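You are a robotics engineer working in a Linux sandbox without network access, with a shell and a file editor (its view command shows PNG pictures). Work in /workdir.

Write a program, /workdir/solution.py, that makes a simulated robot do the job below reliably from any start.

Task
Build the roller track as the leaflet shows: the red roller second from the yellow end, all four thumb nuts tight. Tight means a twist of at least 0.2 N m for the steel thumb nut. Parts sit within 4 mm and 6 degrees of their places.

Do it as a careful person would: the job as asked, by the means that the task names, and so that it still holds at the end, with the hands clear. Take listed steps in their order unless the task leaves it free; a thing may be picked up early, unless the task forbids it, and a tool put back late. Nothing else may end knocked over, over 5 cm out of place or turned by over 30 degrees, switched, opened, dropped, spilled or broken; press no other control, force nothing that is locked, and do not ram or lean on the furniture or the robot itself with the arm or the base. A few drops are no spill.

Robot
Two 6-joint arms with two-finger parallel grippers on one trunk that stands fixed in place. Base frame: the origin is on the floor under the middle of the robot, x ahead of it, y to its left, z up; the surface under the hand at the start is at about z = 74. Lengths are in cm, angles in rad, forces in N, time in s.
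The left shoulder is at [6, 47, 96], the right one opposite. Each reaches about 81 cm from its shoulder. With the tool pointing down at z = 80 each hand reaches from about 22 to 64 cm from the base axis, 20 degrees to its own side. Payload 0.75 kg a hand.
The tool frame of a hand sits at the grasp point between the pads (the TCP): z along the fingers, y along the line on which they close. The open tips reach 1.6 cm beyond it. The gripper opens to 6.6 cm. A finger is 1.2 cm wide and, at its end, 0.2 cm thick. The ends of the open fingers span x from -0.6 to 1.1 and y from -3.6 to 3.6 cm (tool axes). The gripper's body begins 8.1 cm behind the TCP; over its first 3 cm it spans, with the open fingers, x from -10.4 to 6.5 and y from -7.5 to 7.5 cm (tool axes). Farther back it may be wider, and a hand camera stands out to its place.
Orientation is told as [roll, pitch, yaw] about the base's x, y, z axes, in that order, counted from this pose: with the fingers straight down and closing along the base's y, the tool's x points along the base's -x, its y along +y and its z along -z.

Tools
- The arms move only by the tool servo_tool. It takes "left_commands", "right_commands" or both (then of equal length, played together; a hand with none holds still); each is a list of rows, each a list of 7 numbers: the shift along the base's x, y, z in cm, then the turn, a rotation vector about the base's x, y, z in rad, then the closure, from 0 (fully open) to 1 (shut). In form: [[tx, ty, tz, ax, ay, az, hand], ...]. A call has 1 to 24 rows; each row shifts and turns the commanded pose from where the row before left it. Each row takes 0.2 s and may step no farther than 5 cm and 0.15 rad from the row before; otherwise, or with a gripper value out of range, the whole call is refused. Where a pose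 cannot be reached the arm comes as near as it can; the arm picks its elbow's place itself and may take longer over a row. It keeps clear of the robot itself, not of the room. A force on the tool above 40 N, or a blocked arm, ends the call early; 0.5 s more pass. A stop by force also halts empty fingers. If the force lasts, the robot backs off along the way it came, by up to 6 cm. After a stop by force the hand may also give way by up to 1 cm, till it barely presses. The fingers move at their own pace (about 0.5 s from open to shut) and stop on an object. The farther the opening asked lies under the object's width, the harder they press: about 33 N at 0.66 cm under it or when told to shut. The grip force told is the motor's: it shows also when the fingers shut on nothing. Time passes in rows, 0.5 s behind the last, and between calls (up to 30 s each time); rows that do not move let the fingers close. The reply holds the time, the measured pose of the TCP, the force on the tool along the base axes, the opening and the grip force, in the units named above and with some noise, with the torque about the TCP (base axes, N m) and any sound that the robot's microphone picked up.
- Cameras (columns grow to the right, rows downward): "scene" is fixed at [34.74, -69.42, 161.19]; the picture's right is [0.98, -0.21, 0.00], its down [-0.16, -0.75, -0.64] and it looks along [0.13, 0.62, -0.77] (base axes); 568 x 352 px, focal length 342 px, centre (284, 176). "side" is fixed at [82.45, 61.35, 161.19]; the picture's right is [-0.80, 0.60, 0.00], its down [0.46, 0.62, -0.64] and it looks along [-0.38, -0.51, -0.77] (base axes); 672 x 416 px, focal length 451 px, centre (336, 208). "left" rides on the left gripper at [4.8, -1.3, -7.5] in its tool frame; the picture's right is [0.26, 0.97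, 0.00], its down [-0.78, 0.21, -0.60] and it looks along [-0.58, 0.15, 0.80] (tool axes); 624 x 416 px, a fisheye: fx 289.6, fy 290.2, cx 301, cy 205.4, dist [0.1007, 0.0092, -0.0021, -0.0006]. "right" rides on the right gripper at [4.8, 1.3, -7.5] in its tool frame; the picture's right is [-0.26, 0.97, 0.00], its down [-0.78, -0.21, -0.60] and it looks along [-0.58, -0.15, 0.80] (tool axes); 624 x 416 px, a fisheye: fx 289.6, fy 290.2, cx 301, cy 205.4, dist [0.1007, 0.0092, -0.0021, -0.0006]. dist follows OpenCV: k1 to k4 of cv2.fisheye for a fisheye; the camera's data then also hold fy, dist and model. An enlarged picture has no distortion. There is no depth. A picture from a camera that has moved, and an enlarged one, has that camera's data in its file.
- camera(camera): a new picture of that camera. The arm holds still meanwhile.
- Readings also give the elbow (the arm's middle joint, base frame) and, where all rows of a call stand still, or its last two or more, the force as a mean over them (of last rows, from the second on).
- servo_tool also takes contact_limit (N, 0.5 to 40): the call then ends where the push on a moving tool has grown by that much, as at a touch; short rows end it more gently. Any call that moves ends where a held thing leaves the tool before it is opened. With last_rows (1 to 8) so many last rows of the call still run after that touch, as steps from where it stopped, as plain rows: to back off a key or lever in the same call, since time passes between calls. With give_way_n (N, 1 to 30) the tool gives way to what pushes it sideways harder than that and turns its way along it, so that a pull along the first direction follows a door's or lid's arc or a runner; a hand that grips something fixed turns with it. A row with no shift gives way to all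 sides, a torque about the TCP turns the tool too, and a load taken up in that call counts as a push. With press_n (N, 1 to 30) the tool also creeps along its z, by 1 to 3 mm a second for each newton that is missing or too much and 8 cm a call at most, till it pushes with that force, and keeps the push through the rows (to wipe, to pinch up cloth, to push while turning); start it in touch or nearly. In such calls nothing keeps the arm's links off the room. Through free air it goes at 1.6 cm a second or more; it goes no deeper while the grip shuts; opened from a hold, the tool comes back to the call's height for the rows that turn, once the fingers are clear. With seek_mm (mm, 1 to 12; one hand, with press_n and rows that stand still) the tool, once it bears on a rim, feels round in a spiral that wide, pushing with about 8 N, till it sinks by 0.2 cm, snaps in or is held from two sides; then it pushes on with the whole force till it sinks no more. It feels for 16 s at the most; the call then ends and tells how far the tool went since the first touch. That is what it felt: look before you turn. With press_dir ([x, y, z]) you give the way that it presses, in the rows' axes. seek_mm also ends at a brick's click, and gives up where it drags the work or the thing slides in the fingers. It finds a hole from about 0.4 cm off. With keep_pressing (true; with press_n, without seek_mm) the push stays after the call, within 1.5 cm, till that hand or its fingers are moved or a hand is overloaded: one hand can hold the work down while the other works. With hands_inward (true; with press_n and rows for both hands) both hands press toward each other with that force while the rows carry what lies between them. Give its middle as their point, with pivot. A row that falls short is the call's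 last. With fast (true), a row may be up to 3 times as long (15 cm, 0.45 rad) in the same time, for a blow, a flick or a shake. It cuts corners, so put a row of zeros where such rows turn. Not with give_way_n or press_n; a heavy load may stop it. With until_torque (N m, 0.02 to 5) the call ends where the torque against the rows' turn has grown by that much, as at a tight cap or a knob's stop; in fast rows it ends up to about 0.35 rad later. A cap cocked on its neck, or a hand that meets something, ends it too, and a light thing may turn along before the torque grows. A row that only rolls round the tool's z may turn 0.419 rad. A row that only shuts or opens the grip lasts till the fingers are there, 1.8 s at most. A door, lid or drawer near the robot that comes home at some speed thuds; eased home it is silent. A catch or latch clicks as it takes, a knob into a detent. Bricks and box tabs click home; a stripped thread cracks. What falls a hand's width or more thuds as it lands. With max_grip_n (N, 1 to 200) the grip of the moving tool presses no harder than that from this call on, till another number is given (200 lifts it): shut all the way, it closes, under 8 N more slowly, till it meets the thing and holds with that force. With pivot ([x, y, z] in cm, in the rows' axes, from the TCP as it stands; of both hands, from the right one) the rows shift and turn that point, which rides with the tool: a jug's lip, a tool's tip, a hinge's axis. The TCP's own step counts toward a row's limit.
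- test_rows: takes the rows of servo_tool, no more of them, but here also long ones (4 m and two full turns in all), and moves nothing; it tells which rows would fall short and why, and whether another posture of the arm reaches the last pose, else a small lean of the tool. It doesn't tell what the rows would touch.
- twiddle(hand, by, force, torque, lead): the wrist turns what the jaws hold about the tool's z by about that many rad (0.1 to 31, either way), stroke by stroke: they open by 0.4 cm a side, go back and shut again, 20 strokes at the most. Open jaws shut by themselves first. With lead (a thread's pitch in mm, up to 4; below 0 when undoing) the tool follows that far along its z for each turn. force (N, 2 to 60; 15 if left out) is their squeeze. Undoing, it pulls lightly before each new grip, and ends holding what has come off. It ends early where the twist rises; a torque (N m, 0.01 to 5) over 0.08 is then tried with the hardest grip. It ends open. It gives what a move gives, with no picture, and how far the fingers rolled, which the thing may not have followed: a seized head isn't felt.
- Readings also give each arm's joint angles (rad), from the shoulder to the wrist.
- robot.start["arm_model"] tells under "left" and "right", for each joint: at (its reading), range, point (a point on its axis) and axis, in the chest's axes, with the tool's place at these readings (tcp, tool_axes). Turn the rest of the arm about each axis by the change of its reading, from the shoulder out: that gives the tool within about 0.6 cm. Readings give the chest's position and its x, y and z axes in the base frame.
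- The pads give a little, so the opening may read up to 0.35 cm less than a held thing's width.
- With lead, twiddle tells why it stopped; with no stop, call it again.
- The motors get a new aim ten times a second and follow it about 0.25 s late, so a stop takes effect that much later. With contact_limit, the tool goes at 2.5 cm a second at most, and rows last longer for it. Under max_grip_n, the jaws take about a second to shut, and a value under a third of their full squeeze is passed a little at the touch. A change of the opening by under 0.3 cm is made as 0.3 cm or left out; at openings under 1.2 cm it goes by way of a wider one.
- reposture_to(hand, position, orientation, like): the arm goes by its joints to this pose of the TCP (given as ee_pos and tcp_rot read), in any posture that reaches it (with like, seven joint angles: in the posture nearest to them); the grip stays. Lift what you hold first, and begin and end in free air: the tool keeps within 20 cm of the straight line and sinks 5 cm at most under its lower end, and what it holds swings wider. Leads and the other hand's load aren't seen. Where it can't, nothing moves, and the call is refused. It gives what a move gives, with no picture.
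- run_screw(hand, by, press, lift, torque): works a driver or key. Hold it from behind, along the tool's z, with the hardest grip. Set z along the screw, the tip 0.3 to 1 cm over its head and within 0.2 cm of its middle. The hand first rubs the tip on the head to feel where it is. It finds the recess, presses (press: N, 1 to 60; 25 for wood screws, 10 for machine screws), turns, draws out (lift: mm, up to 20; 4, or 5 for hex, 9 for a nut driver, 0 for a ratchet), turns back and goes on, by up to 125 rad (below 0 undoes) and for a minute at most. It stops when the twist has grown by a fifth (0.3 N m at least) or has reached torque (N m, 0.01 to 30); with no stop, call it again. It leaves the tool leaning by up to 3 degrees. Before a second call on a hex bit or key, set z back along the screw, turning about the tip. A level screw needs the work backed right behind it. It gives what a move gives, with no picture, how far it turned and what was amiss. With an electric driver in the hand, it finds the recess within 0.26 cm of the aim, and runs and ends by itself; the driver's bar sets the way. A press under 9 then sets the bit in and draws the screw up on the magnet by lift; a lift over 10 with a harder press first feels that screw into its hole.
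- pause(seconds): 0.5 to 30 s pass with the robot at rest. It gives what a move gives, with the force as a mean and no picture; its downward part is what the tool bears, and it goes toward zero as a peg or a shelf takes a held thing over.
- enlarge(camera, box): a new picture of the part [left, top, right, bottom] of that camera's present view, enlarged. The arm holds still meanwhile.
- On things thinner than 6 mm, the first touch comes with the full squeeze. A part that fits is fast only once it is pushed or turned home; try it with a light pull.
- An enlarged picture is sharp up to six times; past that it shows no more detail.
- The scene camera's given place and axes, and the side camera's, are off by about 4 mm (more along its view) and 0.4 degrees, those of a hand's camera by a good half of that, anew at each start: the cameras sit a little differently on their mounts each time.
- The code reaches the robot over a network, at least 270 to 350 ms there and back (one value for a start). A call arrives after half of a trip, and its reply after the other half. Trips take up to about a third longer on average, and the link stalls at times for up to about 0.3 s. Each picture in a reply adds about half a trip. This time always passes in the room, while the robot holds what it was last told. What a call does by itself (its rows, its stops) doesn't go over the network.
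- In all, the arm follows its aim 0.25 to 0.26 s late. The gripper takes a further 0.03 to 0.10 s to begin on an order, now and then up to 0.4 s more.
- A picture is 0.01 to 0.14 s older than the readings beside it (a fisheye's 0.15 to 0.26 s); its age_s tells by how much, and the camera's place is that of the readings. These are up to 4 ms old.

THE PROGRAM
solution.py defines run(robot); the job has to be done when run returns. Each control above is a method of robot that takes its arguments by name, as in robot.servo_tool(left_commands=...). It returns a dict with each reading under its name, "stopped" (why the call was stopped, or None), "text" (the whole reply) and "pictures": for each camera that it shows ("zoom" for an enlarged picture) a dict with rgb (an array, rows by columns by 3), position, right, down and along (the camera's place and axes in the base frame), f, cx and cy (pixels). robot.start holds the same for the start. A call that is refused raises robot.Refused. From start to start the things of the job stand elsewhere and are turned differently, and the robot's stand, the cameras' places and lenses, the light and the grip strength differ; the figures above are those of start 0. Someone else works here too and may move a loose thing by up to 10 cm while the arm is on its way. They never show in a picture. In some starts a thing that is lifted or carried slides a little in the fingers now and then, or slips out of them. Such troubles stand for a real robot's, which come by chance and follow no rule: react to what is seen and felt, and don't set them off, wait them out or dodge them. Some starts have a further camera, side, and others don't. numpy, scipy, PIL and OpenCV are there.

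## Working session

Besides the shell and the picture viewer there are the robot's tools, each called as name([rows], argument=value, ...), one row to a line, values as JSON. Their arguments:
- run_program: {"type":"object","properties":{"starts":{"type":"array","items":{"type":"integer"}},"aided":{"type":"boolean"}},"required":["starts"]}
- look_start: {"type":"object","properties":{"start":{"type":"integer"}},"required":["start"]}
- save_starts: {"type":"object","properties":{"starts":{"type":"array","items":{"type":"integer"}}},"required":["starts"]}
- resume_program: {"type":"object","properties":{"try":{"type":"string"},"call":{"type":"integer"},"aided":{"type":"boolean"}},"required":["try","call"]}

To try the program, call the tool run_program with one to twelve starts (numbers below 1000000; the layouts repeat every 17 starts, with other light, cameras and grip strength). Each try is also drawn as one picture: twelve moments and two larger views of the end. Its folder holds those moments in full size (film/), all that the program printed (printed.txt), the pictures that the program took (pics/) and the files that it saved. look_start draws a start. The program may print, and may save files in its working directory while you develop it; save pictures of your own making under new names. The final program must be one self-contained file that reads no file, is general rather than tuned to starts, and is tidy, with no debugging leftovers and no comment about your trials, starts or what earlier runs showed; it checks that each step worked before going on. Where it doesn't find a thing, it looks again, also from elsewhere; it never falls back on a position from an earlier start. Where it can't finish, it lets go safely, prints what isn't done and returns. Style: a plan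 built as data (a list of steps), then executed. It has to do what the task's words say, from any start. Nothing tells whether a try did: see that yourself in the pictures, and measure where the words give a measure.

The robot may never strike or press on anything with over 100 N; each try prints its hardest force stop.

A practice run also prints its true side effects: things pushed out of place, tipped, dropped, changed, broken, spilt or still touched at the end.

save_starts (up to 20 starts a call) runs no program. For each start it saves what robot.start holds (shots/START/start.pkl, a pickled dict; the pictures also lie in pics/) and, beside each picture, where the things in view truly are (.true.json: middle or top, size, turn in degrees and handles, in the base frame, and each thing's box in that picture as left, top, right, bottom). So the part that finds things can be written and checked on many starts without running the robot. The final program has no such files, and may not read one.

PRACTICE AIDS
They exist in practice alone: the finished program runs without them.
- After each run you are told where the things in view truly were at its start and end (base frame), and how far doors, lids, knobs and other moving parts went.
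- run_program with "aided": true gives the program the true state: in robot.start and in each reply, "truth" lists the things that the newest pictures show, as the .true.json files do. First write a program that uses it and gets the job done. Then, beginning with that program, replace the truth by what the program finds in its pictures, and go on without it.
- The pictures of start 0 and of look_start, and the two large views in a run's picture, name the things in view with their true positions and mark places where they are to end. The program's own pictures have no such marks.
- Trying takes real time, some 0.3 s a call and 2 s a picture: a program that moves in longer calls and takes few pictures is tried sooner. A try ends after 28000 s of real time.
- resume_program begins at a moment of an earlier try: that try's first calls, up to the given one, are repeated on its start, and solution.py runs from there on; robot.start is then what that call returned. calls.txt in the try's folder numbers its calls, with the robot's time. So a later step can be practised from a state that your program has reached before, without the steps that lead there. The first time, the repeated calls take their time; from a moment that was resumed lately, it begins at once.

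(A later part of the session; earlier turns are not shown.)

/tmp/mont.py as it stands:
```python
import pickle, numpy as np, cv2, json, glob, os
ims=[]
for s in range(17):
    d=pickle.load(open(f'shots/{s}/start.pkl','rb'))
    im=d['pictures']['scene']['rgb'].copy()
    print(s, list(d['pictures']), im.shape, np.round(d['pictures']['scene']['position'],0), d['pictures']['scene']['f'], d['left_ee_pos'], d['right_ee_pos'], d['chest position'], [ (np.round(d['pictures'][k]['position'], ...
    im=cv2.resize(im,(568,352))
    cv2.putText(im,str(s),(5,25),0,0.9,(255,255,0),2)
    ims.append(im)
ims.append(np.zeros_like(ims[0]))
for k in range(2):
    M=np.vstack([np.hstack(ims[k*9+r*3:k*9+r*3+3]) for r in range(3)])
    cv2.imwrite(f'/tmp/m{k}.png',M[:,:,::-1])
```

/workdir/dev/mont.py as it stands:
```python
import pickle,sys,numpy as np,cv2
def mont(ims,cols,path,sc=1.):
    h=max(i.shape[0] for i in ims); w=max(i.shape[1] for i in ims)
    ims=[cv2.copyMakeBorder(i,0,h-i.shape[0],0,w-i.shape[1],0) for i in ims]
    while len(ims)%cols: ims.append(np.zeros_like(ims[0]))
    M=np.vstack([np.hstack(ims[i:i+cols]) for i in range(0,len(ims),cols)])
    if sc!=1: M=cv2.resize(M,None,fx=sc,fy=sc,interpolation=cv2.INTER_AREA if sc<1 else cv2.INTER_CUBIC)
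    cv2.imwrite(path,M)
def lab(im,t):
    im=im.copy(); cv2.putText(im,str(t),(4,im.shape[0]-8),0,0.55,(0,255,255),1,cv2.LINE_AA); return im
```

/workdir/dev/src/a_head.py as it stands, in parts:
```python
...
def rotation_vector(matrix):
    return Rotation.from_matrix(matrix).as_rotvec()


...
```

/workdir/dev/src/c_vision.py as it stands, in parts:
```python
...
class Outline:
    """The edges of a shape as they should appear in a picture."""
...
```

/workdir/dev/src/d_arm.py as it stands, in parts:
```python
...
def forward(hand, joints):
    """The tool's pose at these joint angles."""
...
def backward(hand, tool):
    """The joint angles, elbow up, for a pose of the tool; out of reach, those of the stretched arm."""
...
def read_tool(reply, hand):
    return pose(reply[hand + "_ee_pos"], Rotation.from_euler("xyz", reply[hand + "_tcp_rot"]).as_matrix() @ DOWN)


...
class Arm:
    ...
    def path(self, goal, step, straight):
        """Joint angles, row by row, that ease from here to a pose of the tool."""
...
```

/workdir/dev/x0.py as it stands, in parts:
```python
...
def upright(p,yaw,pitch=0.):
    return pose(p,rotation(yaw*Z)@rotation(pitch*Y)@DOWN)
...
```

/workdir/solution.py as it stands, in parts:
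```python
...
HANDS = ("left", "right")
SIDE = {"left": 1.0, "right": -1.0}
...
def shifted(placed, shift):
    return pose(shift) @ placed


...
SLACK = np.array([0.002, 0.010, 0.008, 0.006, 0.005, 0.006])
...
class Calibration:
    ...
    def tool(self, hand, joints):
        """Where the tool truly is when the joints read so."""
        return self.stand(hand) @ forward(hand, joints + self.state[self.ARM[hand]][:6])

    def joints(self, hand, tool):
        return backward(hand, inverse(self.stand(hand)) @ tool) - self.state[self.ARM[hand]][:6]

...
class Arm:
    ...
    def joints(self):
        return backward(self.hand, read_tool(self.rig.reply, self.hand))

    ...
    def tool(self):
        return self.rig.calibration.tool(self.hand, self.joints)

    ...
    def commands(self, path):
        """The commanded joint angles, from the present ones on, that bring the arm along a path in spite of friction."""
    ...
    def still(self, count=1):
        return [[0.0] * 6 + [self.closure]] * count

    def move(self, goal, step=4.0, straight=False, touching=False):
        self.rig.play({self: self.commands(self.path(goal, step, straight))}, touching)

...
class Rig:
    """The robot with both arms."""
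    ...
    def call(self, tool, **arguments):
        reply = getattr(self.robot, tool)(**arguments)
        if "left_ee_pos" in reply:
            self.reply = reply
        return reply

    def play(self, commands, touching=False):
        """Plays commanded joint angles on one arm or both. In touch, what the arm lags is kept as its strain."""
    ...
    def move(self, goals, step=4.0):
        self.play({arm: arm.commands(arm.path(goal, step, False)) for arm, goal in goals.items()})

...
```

```bash
cd /workdir; python dev/an1.py | cut -c1-150 | head -44; sed -n 20,26p runs/007_start0/calls.txt | cut -c1-600
```

```text
0 dcmd [  1 -10  24  -5  22  -9] dq [ 0  2  1 -3 16 -7] err [ 0 -1  2  2 -5 -1] tau [ -1  -9 -16   1  -9   0] q-qm [ 0  0  2 -1 -2  0]
0 dcmd [  6   1   7 -20  15 -26] dq [  6   0   6 -18  15 -23] err [ 0 -1  3 -1 -5 -3] tau [ -1 -10 -19   0 -11   0] q-qm [-1  0  1  0 -1  1]
3 dcmd [ -2   5  -9   4 -48  25] dq [  0   3  -2   2 -35  16] err [ -2   1  -4   1 -17   6] tau [ 3  1 23  1 18  0] q-qm [-1  1 -1 -1  0  0]
0 dcmd [-39   0 -16  64 163  41] dq [-37  -1 -14  58 149  43] err [-4  2 -7  8 -3  4] tau [ 6  7 29  1 15 -1] q-qm [ 0  0  0 -1  0  1]
0 dcmd [  9   0   8  -8 -42  -8] dq [  1   2  -5   0 -30  -3] err [  4  -1   6   0 -15  -2] tau [ -2  -8 -11   0  -2   0] q-qm [ 0  0  1  2 -1  0]
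3 dcmd [  3   3  11 -17   4  10] dq [  6   0  13 -17  -3   5] err [ 1  3  4  0 -8  3] tau [ -4 -12 -11   0  -1   0] q-qm [ 0  0 -2  0  1 -2]
0 dcmd [ 10  -3 -23  25 -24 -81] dq [ 11   0 -11  15 -18 -72] err [  0  -1  -8  10 -14  -7] tau [ 0  6 20 -1 14  0] q-qm [ 1  1 -1  1  1  0]
0 dcmd [ 15  15  18 -18   5 127] dq [ 14  10  -2  -7   3 110] err [  1   4  12  -1 -12  10] tau [ -3 -12  -9  -1  -2   0] q-qm [ 1  0  1 -1  0 -1]
3 dcmd [  2 -13   5  -7 -15 -20] dq [  2   0   8  -6 -10  -5] err [  1  -8   8  -2 -17  -5] tau [ -5  -6 -21  -1 -10   1] q-qm [-1  0  0  0 -1 -1]
0 dcmd [  4  -2  -9  -6 -21 -33] dq [  5   0   0  -9 -22 -34] err [  0 -11  -1   0 -16  -3] tau [-4  3 -5 -1 -3  0] q-qm [ 1  0  1  0 -1  0]
0 dcmd [ 4  0  4 40 -9 16] dq [  3  -1   1  32 -11  12] err [  0 -10   2   8 -14   1] tau [ -3  -7 -26  -2 -12  -1] q-qm [ 0  1 -2  1  0 -1]
3 dcmd [-16   9  -5 -65   3 -83] dq [-12   0   1 -57   0 -81] err [ -4  -1  -3   0 -12   0] tau [ 1 -4  4  1  5  0] q-qm [ 0 -1  1  0  0  1]
0 dcmd [  1  -7   8  11 -10  16] dq [  0   0   1   4 -10  12] err [ -4  -7   4   7 -11   3] tau [  3  -8 -23  -1 -10  -1] q-qm [ 0  1 -1 -1  0 -1]
0 dcmd [ -7   2   5 -25 -21 -10] dq [ -5   0   4 -18 -18  -6] err [ -6  -6   4   0 -14   0] tau [ -2  -9 -19   0  -7   0] q-qm [ 0 -1 -1  0  0  1]
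3 dcmd [-8  0 -4 -1 51 41] dq [-9  1 -1 -2 46 34] err [-4 -7  1  1 -8  7] tau [-1 -2 -4  0 -2  0] q-qm [ 0 -2  2  2 -2 -1]
0 dcmd [  0 -15  -2 -27 -19   8] dq [ -3  -2   1 -21 -10   9] err [ -1 -20  -2  -5 -17   7] tau [ 0 14 -2  1 -6  1] q-qm [1 0 1 0 0 1]
0 dcmd [ -1   5   0  27 -22 -13] dq [  1  -1   0  16 -23  -5] err [ -3 -15  -2   6 -16  -2] tau [  1   6 -12  -1  -9   0] q-qm [0 0 0 0 0 0]
3 dcmd [  6  -5  -1  10  -1 -11] dq [ 2  0  0  9 -3 -6] err [  1 -19  -3   7 -15  -7] tau [-2 13 -3 -2 -7  0] q-qm [-1  1  1  2  1 -2]
0 dcmd [ 5 -1 12  5 -9 64] dq [ 5  0  3  5 -7 55] err [  1 -20   6   6 -17   2] tau [  1  -1 -29  -1 -18  -1] q-qm [ 1  0 -1 -2  1  0]
0 dcmd [ 10   4  -7 -41 -42 -30] dq [ 11   0   0 -30 -42 -26] err [  0 -15  -1  -5 -16  -2] tau [ 0  4 -6  1 -3  1] q-qm [ 1  0  0  0  0 -2]
3 dcmd [-2  1  5 12 -3 -7] dq [ 0  0  3  1 -9 -6] err [ -2 -15   1   6 -11  -2] tau [  1  -3 -28  -1 -17  -1] q-qm [ 0  0  1  1 -1  1]
0 dcmd [ -3  -6  -7  22  -6 -23] dq [  0  -1   1  19  -6 -19] err [ -5 -20  -7   9 -11  -6] tau [-1 13 -5 -1 -7  0] q-qm [ 0  1  1  1  0 -1]
0 dcmd [-485  102  -90   20   12 -484] dq [-489   80  -92   23   13 -484] err [ -1   1  -5   6 -11  -6] tau [ 1  7 33  0 18  0] q-qm [ 0 -2  1  1 -2  
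0 dcmd [ 3  0 12  0 18  1] dq [ 0  1  0  4 14 -7] err [ 2  1  7  2 -7  2] tau [  0 -13 -15  -1  -7   0] q-qm [-1  1  0 -1  0  0]
0 dcmd [ -2   3 -10 -17  21  -4] dq [  0   2  -1 -11  18  -2] err [ 0  2 -2 -4 -5  0] tau [ 0 -2 12  1  7  0] q-qm [-1  0  3  0  0 -1]
3 dcmd [ 4  1 -2 18  9  8] dq [ 3  2  0  8 15  5] err [  1   1  -4   5 -11   4] tau [ 0  4 29 -1 17 -1] q-qm [ 1  0 -1  1 -1  0]
0 dcmd [-18  -6  36 119 -51  17] dq [-14   0  24 119 -45  16] err [ -3  -5   8   5 -17   5] tau [ -3 -13 -19  -1  -6  -1] q-qm [0 0 0 0 0 0]
0 dcmd [  4   5 -12 -51   0 -14] dq [  0   0   1 -44  -1  -4] err [  1   0  -4  -2 -16  -6] tau [-4  9 29 -1 16  1] q-qm [ 0  0 -1  1 -2  0]
3 dcmd [ 10 -12 -22   7   2 -10] dq [ 13   0 -13   1   1 -13] err [ -2 -13 -12   4 -14  -3] tau [-2 10 13 -2  6  0] q-qm [ 1 -1  2  1 -2  0]
0 dcmd [-20 -12   2 -36   4  19] dq [-21  -1  -1 -30  -1  10] err [ -1 -24 -10  -2 -10   6] tau [ 1 22 11  1 -3  0] q-qm [ 0 -1  0  2 -2 -1]
0 dcmd [ 18   8 -65 -40   8 -31] dq [ 17  -2 -59 -45   3 -20] err [  0 -14 -15   3  -5  -4] tau [ 0 17 16  1  5  1] q-qm [-2  1 -2  0  0 -1]
3 dcmd [  1   2  22 -11  -6   8] dq [ 0  1 -2 -3  2 -4] err [  1 -12   8  -5 -13   8] tau [ -2  -3 -15   0  -9   1] q-qm [ 1  0  0 -1  0  1]
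0 dcmd [  0  14  12  17 -39 -10] dq [  1   0  16   6 -37   1] err [  0   2   5   7 -15  -3] tau [ -4 -17 -17  -2  -4   0] q-qm [0 0 0 2 1 0]
0 dcmd [22 -6  7 33  2 10] dq [22  1  6 32 -1  3] err [  0  -5   5   8 -12   4] tau [ -2  -8 -18  -2  -9  -1] q-qm [ 1 -1  1 -1 -1  1]
3 dcmd [ -3   6 -30  56  60 -31] dq [  0  -1 -14  58  52 -21] err [ -3   1 -11   7  -5  -5] tau [ 4 16 33 -1 15 -1] q-qm [ 0  0  1 -1 -1  0]
0 dcmd [ -7  -4  15 -24  -7  15] dq [ -8   0   1 -14  -1   4] err [ -2  -3   3  -3 -10   6] tau [ 6 -3  2  3  1  0] q-qm [ 1  0 -2  0  2  1]
0 dcmd [-10  -2  26  -3  13  -4] dq [-10   0  24  -6  10   1] err [-3 -5  5  0 -7  2] tau [ -3  -7 -18   0 -12   0] q-qm [ 0  0  0  1 -1  0]
3 dcmd [  0  14  11  -9 -16  74] dq [ -1   4  15  -7 -13  69] err [-2  5  1 -2 -9  7] tau [  3 -15 -11   2   1   0] q-qm [ 1 -1  1  0 -1  1]
0 dcmd [ 1 -5 22 13 27  5] dq [ 1  0 17  5 23  6] err [-1  0  6  6 -6  6] tau [  0 -10 -13  -1  -7  -1] q-qm [ 0 -1  1  0 -1  0]
0 dcmd [ -1  -5  -2 -29  -1 -19] dq [ -1   0   5 -15   2 -15] err [ -1  -5  -1  -8 -10   2] tau [  3  -1 -14   3 -10   1] q-qm [ 0 -1  0 -1 -1  1]
3 dcmd [  5  -6  -4 -12 -14   8] dq [  3  -2   4 -20 -12   3] err [  1  -8  -9   0 -12   7] tau [  0   2 -10   1  -6   0] q-qm [-1  1 -2  2  2  0]
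0 dcmd [-13   3  19 -52   9 -19] dq [-10   1   8 -49   5  -9] err [-3 -7  2 -4 -8 -3] tau [  1  -6 -22   1 -15   0] q-qm [ 0  0  0 -1  1  0]
0 dcmd [ 39 -13  -7 -22 -22 -97] dq [  36    0    4  -22  -18 -100] err [  0 -19  -9  -4 -13   0] tau [ -1   5 -19   0 -13   1] q-qm [-1 -1  1  0  0  
3 dcmd [-13   3 -10   9  -3  31] dq [-10  -2  -9   2  -2  24] err [ -2 -14 -10   3 -13   7] tau [-1 20 13 -1  0  0] q-qm [ 0 -1  0  0  0 -1]
20 52.6 s servo_tool
21 53.0 s camera
22 58.9 s servo_tool
23 60.4 s servo_tool
24 64.4 s servo_tool
25 65.5 s servo_tool
26 66.6 s servo_tool
```

```bash
cd /workdir/dev; cat > x2.py <<'E'
def run(robot):
    rig=Rig(robot); A=rig.arms; c=rig.calibration; D=[]
    for a in A.values():
        T=a.tool; T[2,3]=max(T[2,3],100); a.move(T)
    rig.move({a:upright((42,20*SIDE[h],90),0) for h,a in A.items()})
    cmd={a:a.joints for a in A.values()}
    def step(d,tag,n=1,hold=0):
        rows={}
        for a in A.values():
            rows[a.hand+'_commands']=a.rows([cmd[a]+d[a.hand]*k/n for k in range(n+1)])+a.still(hold); cmd[a]=cmd[a]+d[a.hand]
        r=rig.call('servo_tool',**rows)
        D.append((tag,{a.hand:cmd[a].copy() for a in cmd},{k:v for k,v in r.items() if k not in('pictures','text','truth')}))
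    E=np.eye(6)
    for k in range(6): step({h:0*E[0] for h in HANDS},'zero')
    for j in range(3):
        for s in [1]*8+[-1]*14+[1]*8:
            step({'left':E[j]*s*[.0015,.003,.003][j],'right':E[j+3]*s*.003},f'j{j}')
    for j in range(3):
        for s in [1,-1,1,-1]:
            for n in (1,8):
                step({'left':E[j]*s*.04,'right':E[j+3]*s*.04},f'big{j}n{n}',n); step({h:0*E[0] for h in HANDS},'zero')
    pickle.dump(D,open('steps.pkl','wb'))
E
cat src/[a-d]*.py x0.py x2.py > ../solution.py
```

```text
(no output)
```

run_program(starts=[0], aided=true)

```text
start 0: the program ran to its end; ended at 175 s after 147 calls; force stops 0; side effects: none; picture: runs/008_start0/film.png
truly, at the start (base frame, cm): track frame middle [54.4, 0.6, 78.0], turned -87.0 degrees; plain roller middle [64.3, 37.8, 76.1], turned -127.0 degrees; plain roller middle [60.7, 33.0, 76.1], turned -127.0 degrees; plain roller middle [60.6, -27.1, 76.1], turned -71.0 degrees; plain roller middle [62.5, -32.8, 76.1], turned -71.0 degrees; brake roller middle [57.1, 28.1, 76.1], turned -127.0 degrees; plain roller middle [64.4, -38.5, 76.1], turned -71.0 degrees; guide rail middle [32.0, -0.6, 75.1], turned -88.0 degrees; guide rail middle [36.8, 0.8, 75.1], turned -89.0 degrees; end stop middle [40.1, 38.7, 76.3], turned -91.0 degrees; entry block middle [36.1, 28.8, 75.3], turned -136.0 degrees; steel thumb nut middle [35.3, -27.3, 74.7], turned 8.0 degrees; steel thumb nut middle [45.9, -25.2, 74.7], turned 80.0 degrees; steel thumb nut middle [35.3, -22.5, 74.7], turned 21.0 degrees; steel thumb nut middle [32.8, -40.5, 74.7], turned -155.0 degrees; roller rest middle [62.5, -32.8, 74.5], turned -71.0 degrees
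truly, at the end (base frame, cm): track frame middle [54.4, 0.6, 78.0], turned -87.0 degrees; plain roller middle [64.3, 37.8, 76.1], turned -127.0 degrees; plain roller middle [60.7, 33.0, 76.1], turned -127.0 degrees; plain roller middle [60.6, -27.1, 76.1], turned -71.0 degrees; plain roller middle [62.5, -32.8, 76.1], turned -71.0 degrees; brake roller middle [57.1, 28.1, 76.1], turned -127.0 degrees; plain roller middle [64.4, -38.5, 76.1], turned -71.0 degrees; guide rail middle [32.0, -0.6, 75.1], turned -88.0 degrees; guide rail middle [36.8, 0.8, 75.1], turned -89.0 degrees; end stop middle [40.1, 38.7, 76.3], turned -91.0 degrees; entry block middle [36.1, 28.8, 75.3], turned -136.0 degrees; steel thumb nut middle [35.3, -27.3, 74.7], turned 8.0 degrees; steel thumb nut middle [45.9, -25.2, 74.7], turned 80.0 degrees; steel thumb nut middle [35.3, -22.5, 74.7], turned 21.0 degrees; steel thumb nut middle [32.8, -40.5, 74.7], turned -155.0 degrees; roller rest middle [60.7, 33.0, 74.5], turned -127.0 degrees
```

```bash
cd /workdir/dev; cat > ld.py <<'E'
import glob,pickle,sys,time
for f in sorted(glob.glob('/workdir/dev/src/*.py')): exec(compile(open(f).read(),f,'exec'))
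from mont import *
np.set_printoptions(precision=2,suppress=True,linewidth=200)
def draw(p,shape,T,obst=(),sc=1,im=None,col=(255,0,255)):
    if im is None:
        im=np.clip(p.rgb,0,255).astype(np.uint8)[:,:,::-1].copy(); 
        im=cv2.resize(im,None,fx=sc,fy=sc,interpolation=cv2.INTER_CUBIC)
        cs,_=cv2.findContours(cv2.resize(p.blind,None,fx=sc,fy=sc,interpolation=0),cv2.RETR_LIST,cv2.CHAIN_APPROX_SIMPLE); cv2.drawContours(im,cs,-1,(0,200,0),1)
    if shape is not None:
        o=Outline(p,shape,T,obst)
        for u in o.pixels: cv2.circle(im,tuple(np.round(((u+.5)*sc-.5)*16).astype(int)),9,col,-1,cv2.LINE_AA,4)
    return im
def plot(series,w=900,h=260,title=''):
    im=np.full((h,w,3),255,np.uint8); lo=min(np.min(s) for s in series); hi=max(np.max(s) for s in series)+1e-9
    for s,c in zip(series,[(0,0,0),(0,0,255),(255,0,0),(0,160,0),(200,0,200),(0,150,200)]):
        P=np.c_[np.linspace(30,w-10,len(s)),h-15-(np.array(s)-lo)/(hi-lo)*(h-30)].astype(np.int32); cv2.polylines(im,[P],False,c,1,cv2.LINE_AA)
        for p in P: cv2.circle(im,tuple(p),2,c,-1)
    cv2.putText(im,'%.1f %s'%(hi,title),(0,12),0,.45,(0,0,0)); cv2.putText(im,'%.1f'%lo,(0,h-3),0,.45,(0,0,0)); return im
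E
cat > /tmp/q.py <<'E'
import sys; sys.path.insert(0,'.')
from ld import *
D=pickle.load(open('../runs/008_start0/steps.pkl','rb')); ims=[]
KP=np.array([43,265,227,10.4,37,10.4])
def tau(h,r):
    q=backward(h,read_tool(r,h)); T=forward(h,q); J=np.stack([np.r_[(forward(h,q+e)[:3,3]-T[:3,3])/100,rotation_vector(forward(h,q+e)[:3,:3]@T[:3,:3].T)] for e in np.eye(6)*1e-5],1)/1e-5
    return J.T@np.r_[r[h+'_wrist_force'],r[h+'_ft_torque']]
for h,js in (('left',(0,1,2)),('right',(3,4,5))):
    C=np.array([d[1][h] for d in D]); Q=np.array([backward(h,read_tool(d[2],h)) for d in D]); TA=np.array([tau(h,d[2]) for d in D]); q0=C[0]
    print(h,'zero',1000*(Q[:6]-q0))
    for j in js:
        I=[i for i,d in enumerate(D) if d[0]==f'j{j%3}' or d[0].startswith(f'big{j%3}')]
        ims.append(plot([1000*(C[I,j]-q0[j]),1000*(Q[I,j]-q0[j]),1000*(Q[I,j]-q0[j]-TA[I,j]/KP[j])],title=f'joint {j} cmd black, read red, read-tau/kp blue'))
    ims.append(plot([1000*(Q[:,j]-q0[j]) for j in range(6) if j not in js],title='others'))
mont([ims[i] for i in (0,4,1,5,2,6,3,7)],2,'/tmp/a.png')
E
python /tmp/q.py
```

```text
left zero [[-0.05  0.72  2.09  0.65 -2.   -0.31]
 [-0.09  0.68  3.25  0.65 -3.11 -0.37]
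 [-0.14  0.5   4.25  0.65 -3.94 -0.42]
 [-0.62  2.32  2.42  1.92 -2.3  -1.38]
 [-0.67  2.27  3.57  1.93 -3.42 -1.44]
 [-0.13  3.08  2.99  0.19 -2.46 -0.25]]
right zero [[ 0.04  0.43 -0.7   0.    0.27  0.04]
 [-0.09  0.68 -1.1   0.    0.42 -0.09]
 [-0.04  1.11 -1.8   0.    0.69 -0.05]
 [-0.18  1.36 -2.2   0.    0.84 -0.18]
 [-0.13  1.92 -2.75  0.    0.83 -0.14]
 [-0.31  1.73 -2.45  0.    0.71 -0.31]]
```

View /tmp/a.png

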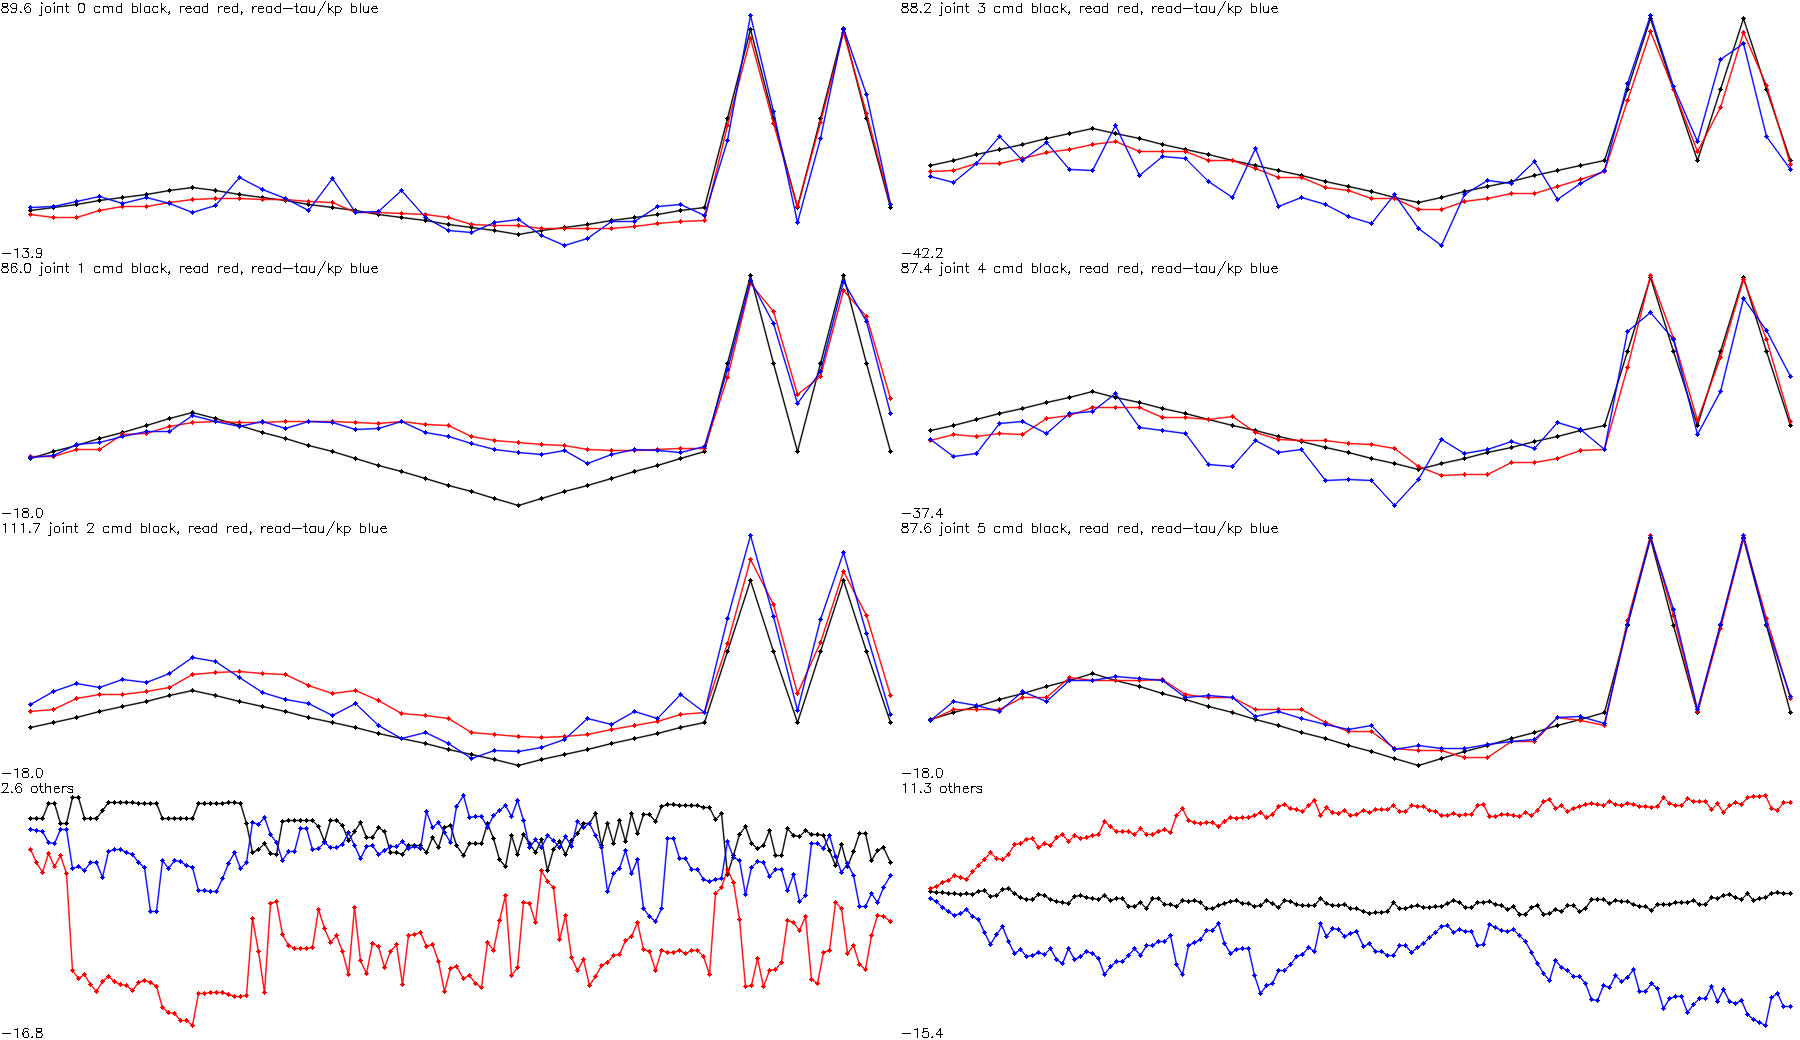

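```bash
cd /workdir/dev; cat > x2.py <<'E'
def run(robot):
    rig=Rig(robot); A=rig.arms; c=rig.calibration; D=[]
    for a in A.values():
        T=a.tool; T[2,3]=max(T[2,3],100); a.move(T)
    rng=np.random.default_rng(int(A['left'].tool[0,3]*1000)); cmd={a:a.joints for a in A.values()}
    base=np.array([.003,.011,.006,.005,.006,.005])
    def go(G,tag,step,straight):
        C={a:a.commands(a.path(G[a],step,straight)) for a in G}; q0={a:a.joints for a in G}
        rig.play(C)
        for a in G: D.append(dict(tag=tag,hand=a.hand,dc=C[a][-1]-C[a][0],q0=q0[a],q=a.joints,goal=c.joints(a.hand,G[a]),err=np.r_[a.tool[:3,3]-G[a][:3,3],rotation_vector(a.tool[:3,:3]@G[a][:3,:3].T)],t=rig.reply['time_s'],n=len(C[a])-1))
    for rep in range(4):
      for sc in (0.5,0.75,1.0):
        SLACK[:]=base*sc
        G={a:upright((rng.uniform(29,46),SIDE[h]*rng.uniform(12,18),92),rng.uniform(-.7,.7)) for h,a in A.items()}
        go(G,(sc,0),4,False)
        G={a:shifted(T,-3*Z) for a,T in G.items()}
        for k in range(1,6): go(G,(sc,k),2,True)
        G={a:shifted(T,-.6*Z) for a,T in G.items()}
        go(G,(sc,6),2,True)
        go({a:shifted(T,8*Z) for a,T in G.items()},(sc,7),3,True)
    pickle.dump(D,open('steps.pkl','wb'))
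E
cat src/[a-d]*.py x0.py x2.py > ../solution.py
```

```text
(no output)
```

run_program(starts=[0,109,105], aided=true)

```text
start 0: the program ran to its end; ended at 140 s after 98 calls; force stops 0; side effects: none; picture: runs/009_start0/film.png
truly, at the start (base frame, cm): track frame middle [54.4, 0.6, 78.0], turned -87.0 degrees; plain roller middle [64.3, 37.8, 76.1], turned -127.0 degrees; plain roller middle [60.7, 33.0, 76.1], turned -127.0 degrees; plain roller middle [60.6, -27.1, 76.1], turned -71.0 degrees; plain roller middle [62.5, -32.8, 76.1], turned -71.0 degrees; brake roller middle [57.1, 28.1, 76.1], turned -127.0 degrees; plain roller middle [64.4, -38.5, 76.1], turned -71.0 degrees; guide rail middle [32.0, -0.6, 75.1], turned -88.0 degrees; guide rail middle [36.8, 0.8, 75.1], turned -89.0 degrees; end stop middle [40.1, 38.7, 76.3], turned -91.0 degrees; entry block middle [36.1, 28.8, 75.3], turned -136.0 degrees; steel thumb nut middle [35.3, -27.3, 74.7], turned 8.0 degrees; steel thumb nut middle [45.9, -25.2, 74.7], turned 80.0 degrees; steel thumb nut middle [35.3, -22.5, 74.7], turned 21.0 degrees; steel thumb nut middle [32.8, -40.5, 74.7], turned -155.0 degrees; roller rest middle [62.5, -32.8, 74.5], turned -71.0 degrees
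truly, at the end (base frame, cm): track frame middle [54.4, 0.6, 78.0], turned -87.0 degrees; plain roller middle [64.3, 37.8, 76.1], turned -127.0 degrees; plain roller middle [60.7, 33.0, 76.1], turned -127.0 degrees; plain roller middle [60.6, -27.1, 76.1], turned -71.0 degrees; plain roller middle [62.5, -32.8, 76.1], turned -71.0 degrees; brake roller middle [57.1, 28.1, 76.1], turned -127.0 degrees; plain roller middle [64.4, -38.5, 76.1], turned -71.0 degrees; guide rail middle [32.0, -0.6, 75.1], turned -88.0 degrees; guide rail middle [36.8, 0.8, 75.1], turned -89.0 degrees; end stop middle [40.1, 38.7, 76.3], turned -91.0 degrees; entry block middle [36.1, 28.8, 75.3], turned -136.0 degrees; steel thumb nut middle [35.3, -27.3, 74.7], turned 8.0 degrees; steel thumb nut middle [45.9, -25.2, 74.7], turned 80.0 degrees; steel thumb nut middle [35.3, -22.5, 74.7], turned 21.0 degrees; steel thumb nut middle [32.8, -40.5, 74.7], turned -155.0 degrees; roller rest middle [62.5, -32.8, 74.5], turned -71.0 degrees

start 109: the program ran to its end; ended at 148 s after 98 calls; force stops 0; side effects: none; picture: runs/009_start109/film.png
truly, at the start (base frame, cm): track frame middle [54.1, 12.1, 78.0], turned -94.0 degrees; plain roller middle [62.2, 57.2, 75.5], turned -75.0 degrees; plain roller middle [49.4, 40.6, 76.1], turned -84.0 degrees; plain roller middle [58.4, -16.2, 76.1], turned -84.0 degrees; plain roller middle [59.0, -22.2, 76.1], turned -84.0 degrees; brake roller middle [49.9, 34.6, 76.1], turned -84.0 degrees; plain roller middle [59.5, -28.1, 76.1], turned -84.0 degrees; guide rail middle [27.6, 11.1, 75.1], turned -91.0 degrees; guide rail middle [37.2, 8.5, 75.1], turned -96.0 degrees; end stop middle [37.7, 37.5, 76.3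], turned -4.0 degrees; entry block middle [29.5, 36.8, 75.3], turned -21.0 degrees; steel thumb nut middle [29.7, -21.6, 74.7], turned 176.0 degrees; steel thumb nut middle [36.2, -35.4, 74.7], turned 63.0 degrees; steel thumb nut middle [26.9, -12.1, 74.7], turned 78.0 degrees; steel thumb nut middle [35.2, -26.1, 74.7], turned 59.0 degrees; roller rest middle [59.0, -22.2, 74.5], turned -84.0 degrees
truly, at the end (base frame, cm): track frame middle [54.1, 12.1, 78.0], turned -94.0 degrees; plain roller middle [62.2, 57.2, 75.5], turned -75.0 degrees; plain roller middle [49.4, 40.6, 76.1], turned -84.0 degrees; plain roller middle [58.4, -16.2, 76.1], turned -84.0 degrees; plain roller middle [59.0, -22.2, 76.1], turned -84.0 degrees; brake roller middle [49.9, 34.6, 76.1], turned -84.0 degrees; plain roller middle [59.5, -28.1, 76.1], turned -84.0 degrees; guide rail middle [27.6, 11.1, 75.1], turned -91.0 degrees; guide rail middle [37.2, 8.5, 75.1], turned -96.0 degrees; end stop middle [37.7, 37.5, 76.3], turned -4.0 degrees; entry block middle [29.5, 36.8, 75.3], turned -21.0 degrees; steel thumb nut middle [29.7, -21.6, 74.7], turned 176.0 degrees; steel thumb nut middle [36.2, -35.4, 74.7], turned 63.0 degrees; steel thumb nut middle [26.9, -12.1, 74.7], turned 78.0 degrees; steel thumb nut middle [35.2, -26.1, 74.7], turned 59.0 degrees; roller rest middle [59.0, -22.2, 74.5], turned -84.0 degrees

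start 105: the program ran to its end; ended at 150 s after 98 calls; force stops 0; side effects: none; picture: runs/009_start105/film.png
truly, at the start (base frame, cm): track frame middle [52.4, 2.9, 78.0], turned 87.0 degrees; plain roller middle [55.9, 44.2, 75.5], turned -98.0 degrees; plain roller middle [49.2, 30.8, 76.1], turned -91.0 degrees; plain roller middle [55.4, -23.2, 76.1], turned -108.0 degrees; plain roller middle [53.5, -28.9, 76.1], turned -108.0 degrees; brake roller middle [49.1, 24.8, 76.1], turned -91.0 degrees; plain roller middle [51.7, -34.6, 76.1], turned -108.0 degrees; guide rail middle [27.5, 1.9, 75.1], turned -91.0 degrees; guide rail middle [34.4, 2.6, 75.1], turned -86.0 degrees; end stop middle [36.0, 27.5, 76.3], turned -8.0 degrees; entry block middle [28.8, 33.5, 75.3], turned 15.0 degrees; steel thumb nut middle [38.3, -27.4, 74.7], turned 64.0 degrees; steel thumb nut middle [31.0, -37.4, 74.7], turned -32.0 degrees; steel thumb nut middle [32.2, -21.1, 74.7], turned 178.0 degrees; steel thumb nut middle [53.3, -43.8, 74.7], turned -54.0 degrees; roller rest middle [53.5, -28.9, 74.5], turned -108.0 degrees
truly, at the end (base frame, cm): track frame middle [52.4, 2.9, 78.0], turned 87.0 degrees; plain roller middle [55.9, 44.2, 75.5], turned -98.0 degrees; plain roller middle [49.2, 30.8, 76.1], turned -91.0 degrees; plain roller middle [55.4, -23.2, 76.1], turned -108.0 degrees; plain roller middle [53.5, -28.9, 76.1], turned -108.0 degrees; brake roller middle [49.1, 24.8, 76.1], turned -91.0 degrees; plain roller middle [51.7, -34.6, 76.1], turned -108.0 degrees; guide rail middle [27.5, 1.9, 75.1], turned -91.0 degrees; guide rail middle [34.4, 2.6, 75.1], turned -86.0 degrees; end stop middle [36.0, 27.5, 76.3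], turned -8.0 degrees; entry block middle [28.8, 33.5, 75.3], turned 15.0 degrees; steel thumb nut middle [38.3, -27.4, 74.7], turned 64.0 degrees; steel thumb nut middle [31.0, -37.4, 74.7], turned -32.0 degrees; steel thumb nut middle [32.2, -21.1, 74.7], turned 178.0 degrees; steel thumb nut middle [53.3, -43.8, 74.7], turned -54.0 degrees; roller rest middle [53.5, -28.9, 74.5], turned -108.0 degrees
```

```bash
cd /workdir/dev; cat > /tmp/q.py <<'E'
import sys; sys.path.insert(0,'.')
from ld import *
D=sum([pickle.load(open(f,'rb')) for f in glob.glob('../runs/009*/steps.pkl')],[])
for sc in (.5,.75,1.):
    for k in range(8):
        E=np.array([d['err'] for d in D if d['tag']==(sc,k)]); Q=np.array([d['q']-d['goal'] for d in D if d['tag']==(sc,k)])
        print(sc,k,'mm',10*np.sqrt((E[:,:3]**2).mean(0)),'mrad',(1000*np.sqrt((E[:,3:]**2).mean(0))).round(1),'joint mean',(1000*Q.mean(0)).round(1),'sd',(1000*Q.std(0)).round(1))
E
python /tmp/q.py
```

```text
0.5 0 mm [1.5  0.99 3.04] mrad [13.3 12.2  2.9] joint mean [ 0.  -1.1 -3.8  0.5  7.9  0.4] sd [ 7.6  6.6 10.4 16.9 11.  12.2]
0.5 1 mm [1.56 1.14 5.06] mrad [9.9 9.4 3.5] joint mean [  0.5 -10.2   1.8   0.5  -2.5  -0.2] sd [4.3 8.8 7.7 5.5 6.  7.9]
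0.5 2 mm [1.42 1.32 1.79] mrad [4.2 3.9 2.8] joint mean [-0.4 -0.7  5.5  0.1 -3.8 -0.6] sd [2.6 2.1 4.6 3.  3.3 3.4]
0.5 3 mm [1.1  1.05 1.92] mrad [5.  3.6 2.4] joint mean [ 0.4  1.6  3.8 -1.  -0.9  0.6] sd [2.1 1.4 3.3 3.  3.8 3.7]
0.5 4 mm [0.82 0.94 1.37] mrad [3.6 4.  2.2] joint mean [-0.   2.2  0.8  0.1  0.7  0.7] sd [2.  1.1 2.9 3.  2.4 3.4]
0.5 5 mm [0.78 0.75 1.05] mrad [2.6 2.9 2.6] joint mean [-0.5  2.1 -1.3  1.2  0.   0.4] sd [1.4 1.1 3.  2.  3.8 2.8]
0.5 6 mm [1.54 1.47 2.88] mrad [7.1 7.2 3.8] joint mean [-0.2 -3.6 -3.7 -0.  -1.1 -0.6] sd [1.1 2.7 3.8 2.5 4.1 4.3]
0.5 7 mm [0.91 0.86 9.43] mrad [14.6 14.   2.8] joint mean [ 0.1 18.9  2.2 -0.6 -1.3 -0.9] sd [1.7 4.4 6.  1.9 4.5 2.7]
0.75 0 mm [0.9  1.39 6.27] mrad [19.3 15.1  3.5] joint mean [-0.6 -7.  -9.3  1.5 13.4  0.1] sd [ 8.7  8.4 14.2 22.4 17.6 14.9]
0.75 1 mm [1.63 1.43 5.43] mrad [12.1 10.9  4.9] joint mean [  0.3 -10.9   2.3   1.4  -3.9  -1.6] sd [ 4.3 11.5  8.7  5.9  6.9  9.2]
0.75 2 mm [1.26 1.53 1.9 ] mrad [4.1 4.4 3.4] joint mean [ 0.1  0.3  5.4 -0.3 -3.7 -1.5] sd [1.9 2.  4.6 2.9 3.5 3.8]
0.75 3 mm [1.06 1.13 1.91] mrad [5.6 4.2 3.7] joint mean [ 0.1  2.4  2.  -0.8  1.4  0.8] sd [1.6 1.4 3.7 2.6 3.8 4.6]
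0.75 4 mm [0.98 0.78 1.36] mrad [2.9 3.7 3.2] joint mean [-0.1  2.4 -1.2  0.2  1.2  1.3] sd [1.6 1.3 4.1 2.  4.2 3.5]
0.75 5 mm [0.92 0.85 1.14] mrad [2.7 3.7 3.1] joint mean [-0.2  2.2 -1.4 -0.1  0.4 -0.8] sd [1.3 1.3 3.9 2.4 3.4 3.2]
0.75 6 mm [1.13 0.97 2.51] mrad [6.4 6.2 3.2] joint mean [ 0.2 -4.6 -0.7  0.4 -2.7 -1.2] sd [1.1 2.6 4.  2.4 3.5 3.8]
0.75 7 mm [1.03 0.87 6.7 ] mrad [10.9 11.   3.9] joint mean [-0.4 14.2 -0.2 -0.   0.6  0.3] sd [1.5 3.9 6.  1.9 5.4 3.9]
1.0 0 mm [1.01 1.18 5.27] mrad [14.5 16.6  3.2] joint mean [ 2.1 -5.5 -7.2 -4.3  8.3  3.7] sd [ 8.6  7.5  9.8 19.6 13.1 15.3]
1.0 1 mm [1.41 1.03 3.77] mrad [7.8 8.3 4.1] joint mean [ 0.8 -8.1  3.6 -0.6 -2.2  1.1] sd [5.2 8.8 5.1 6.  5.1 9. ]
1.0 2 mm [1.17 1.29 1.86] mrad [5.2 4.5 3.5] joint mean [ 0.3  1.2  3.8  0.  -0.9  0.3] sd [1.2 2.4 3.6 2.4 4.  3.5]
1.0 3 mm [1.04 1.05 1.47] mrad [4.5 5.1 4.5] joint mean [-0.4  2.2  0.8 -0.6  1.1  0.2] sd [1.8 1.7 3.6 3.1 4.9 4.1]
1.0 4 mm [1.17 0.81 1.13] mrad [3.6 4.9 4.9] joint mean [-0.3  1.4 -1.   0.8  0.5  0.2] sd [1.5 1.8 3.8 3.5 5.3 5.1]
1.0 5 mm [0.87 1.18 0.86] mrad [4.1 3.9 4.2] joint mean [-0.5  0.4 -0.4 -0.1 -1.1 -0.6] sd [1.7 2.1 3.5 3.2 4.7 5.1]
1.0 6 mm [1.07 1.09 1.7 ] mrad [5.6 4.5 3.6] joint mean [-0.1 -3.2  0.3  0.4 -2.7  0. ] sd [1.5 3.3 5.  3.4 3.5 3.9]
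1.0 7 mm [1.18 0.79 3.44] mrad [8.  8.  4.6] joint mean [-0.6  9.4 -3.4 -0.1  4.1 -0.4] sd [2.1 3.2 4.5 3.3 4.9 5. ]
```

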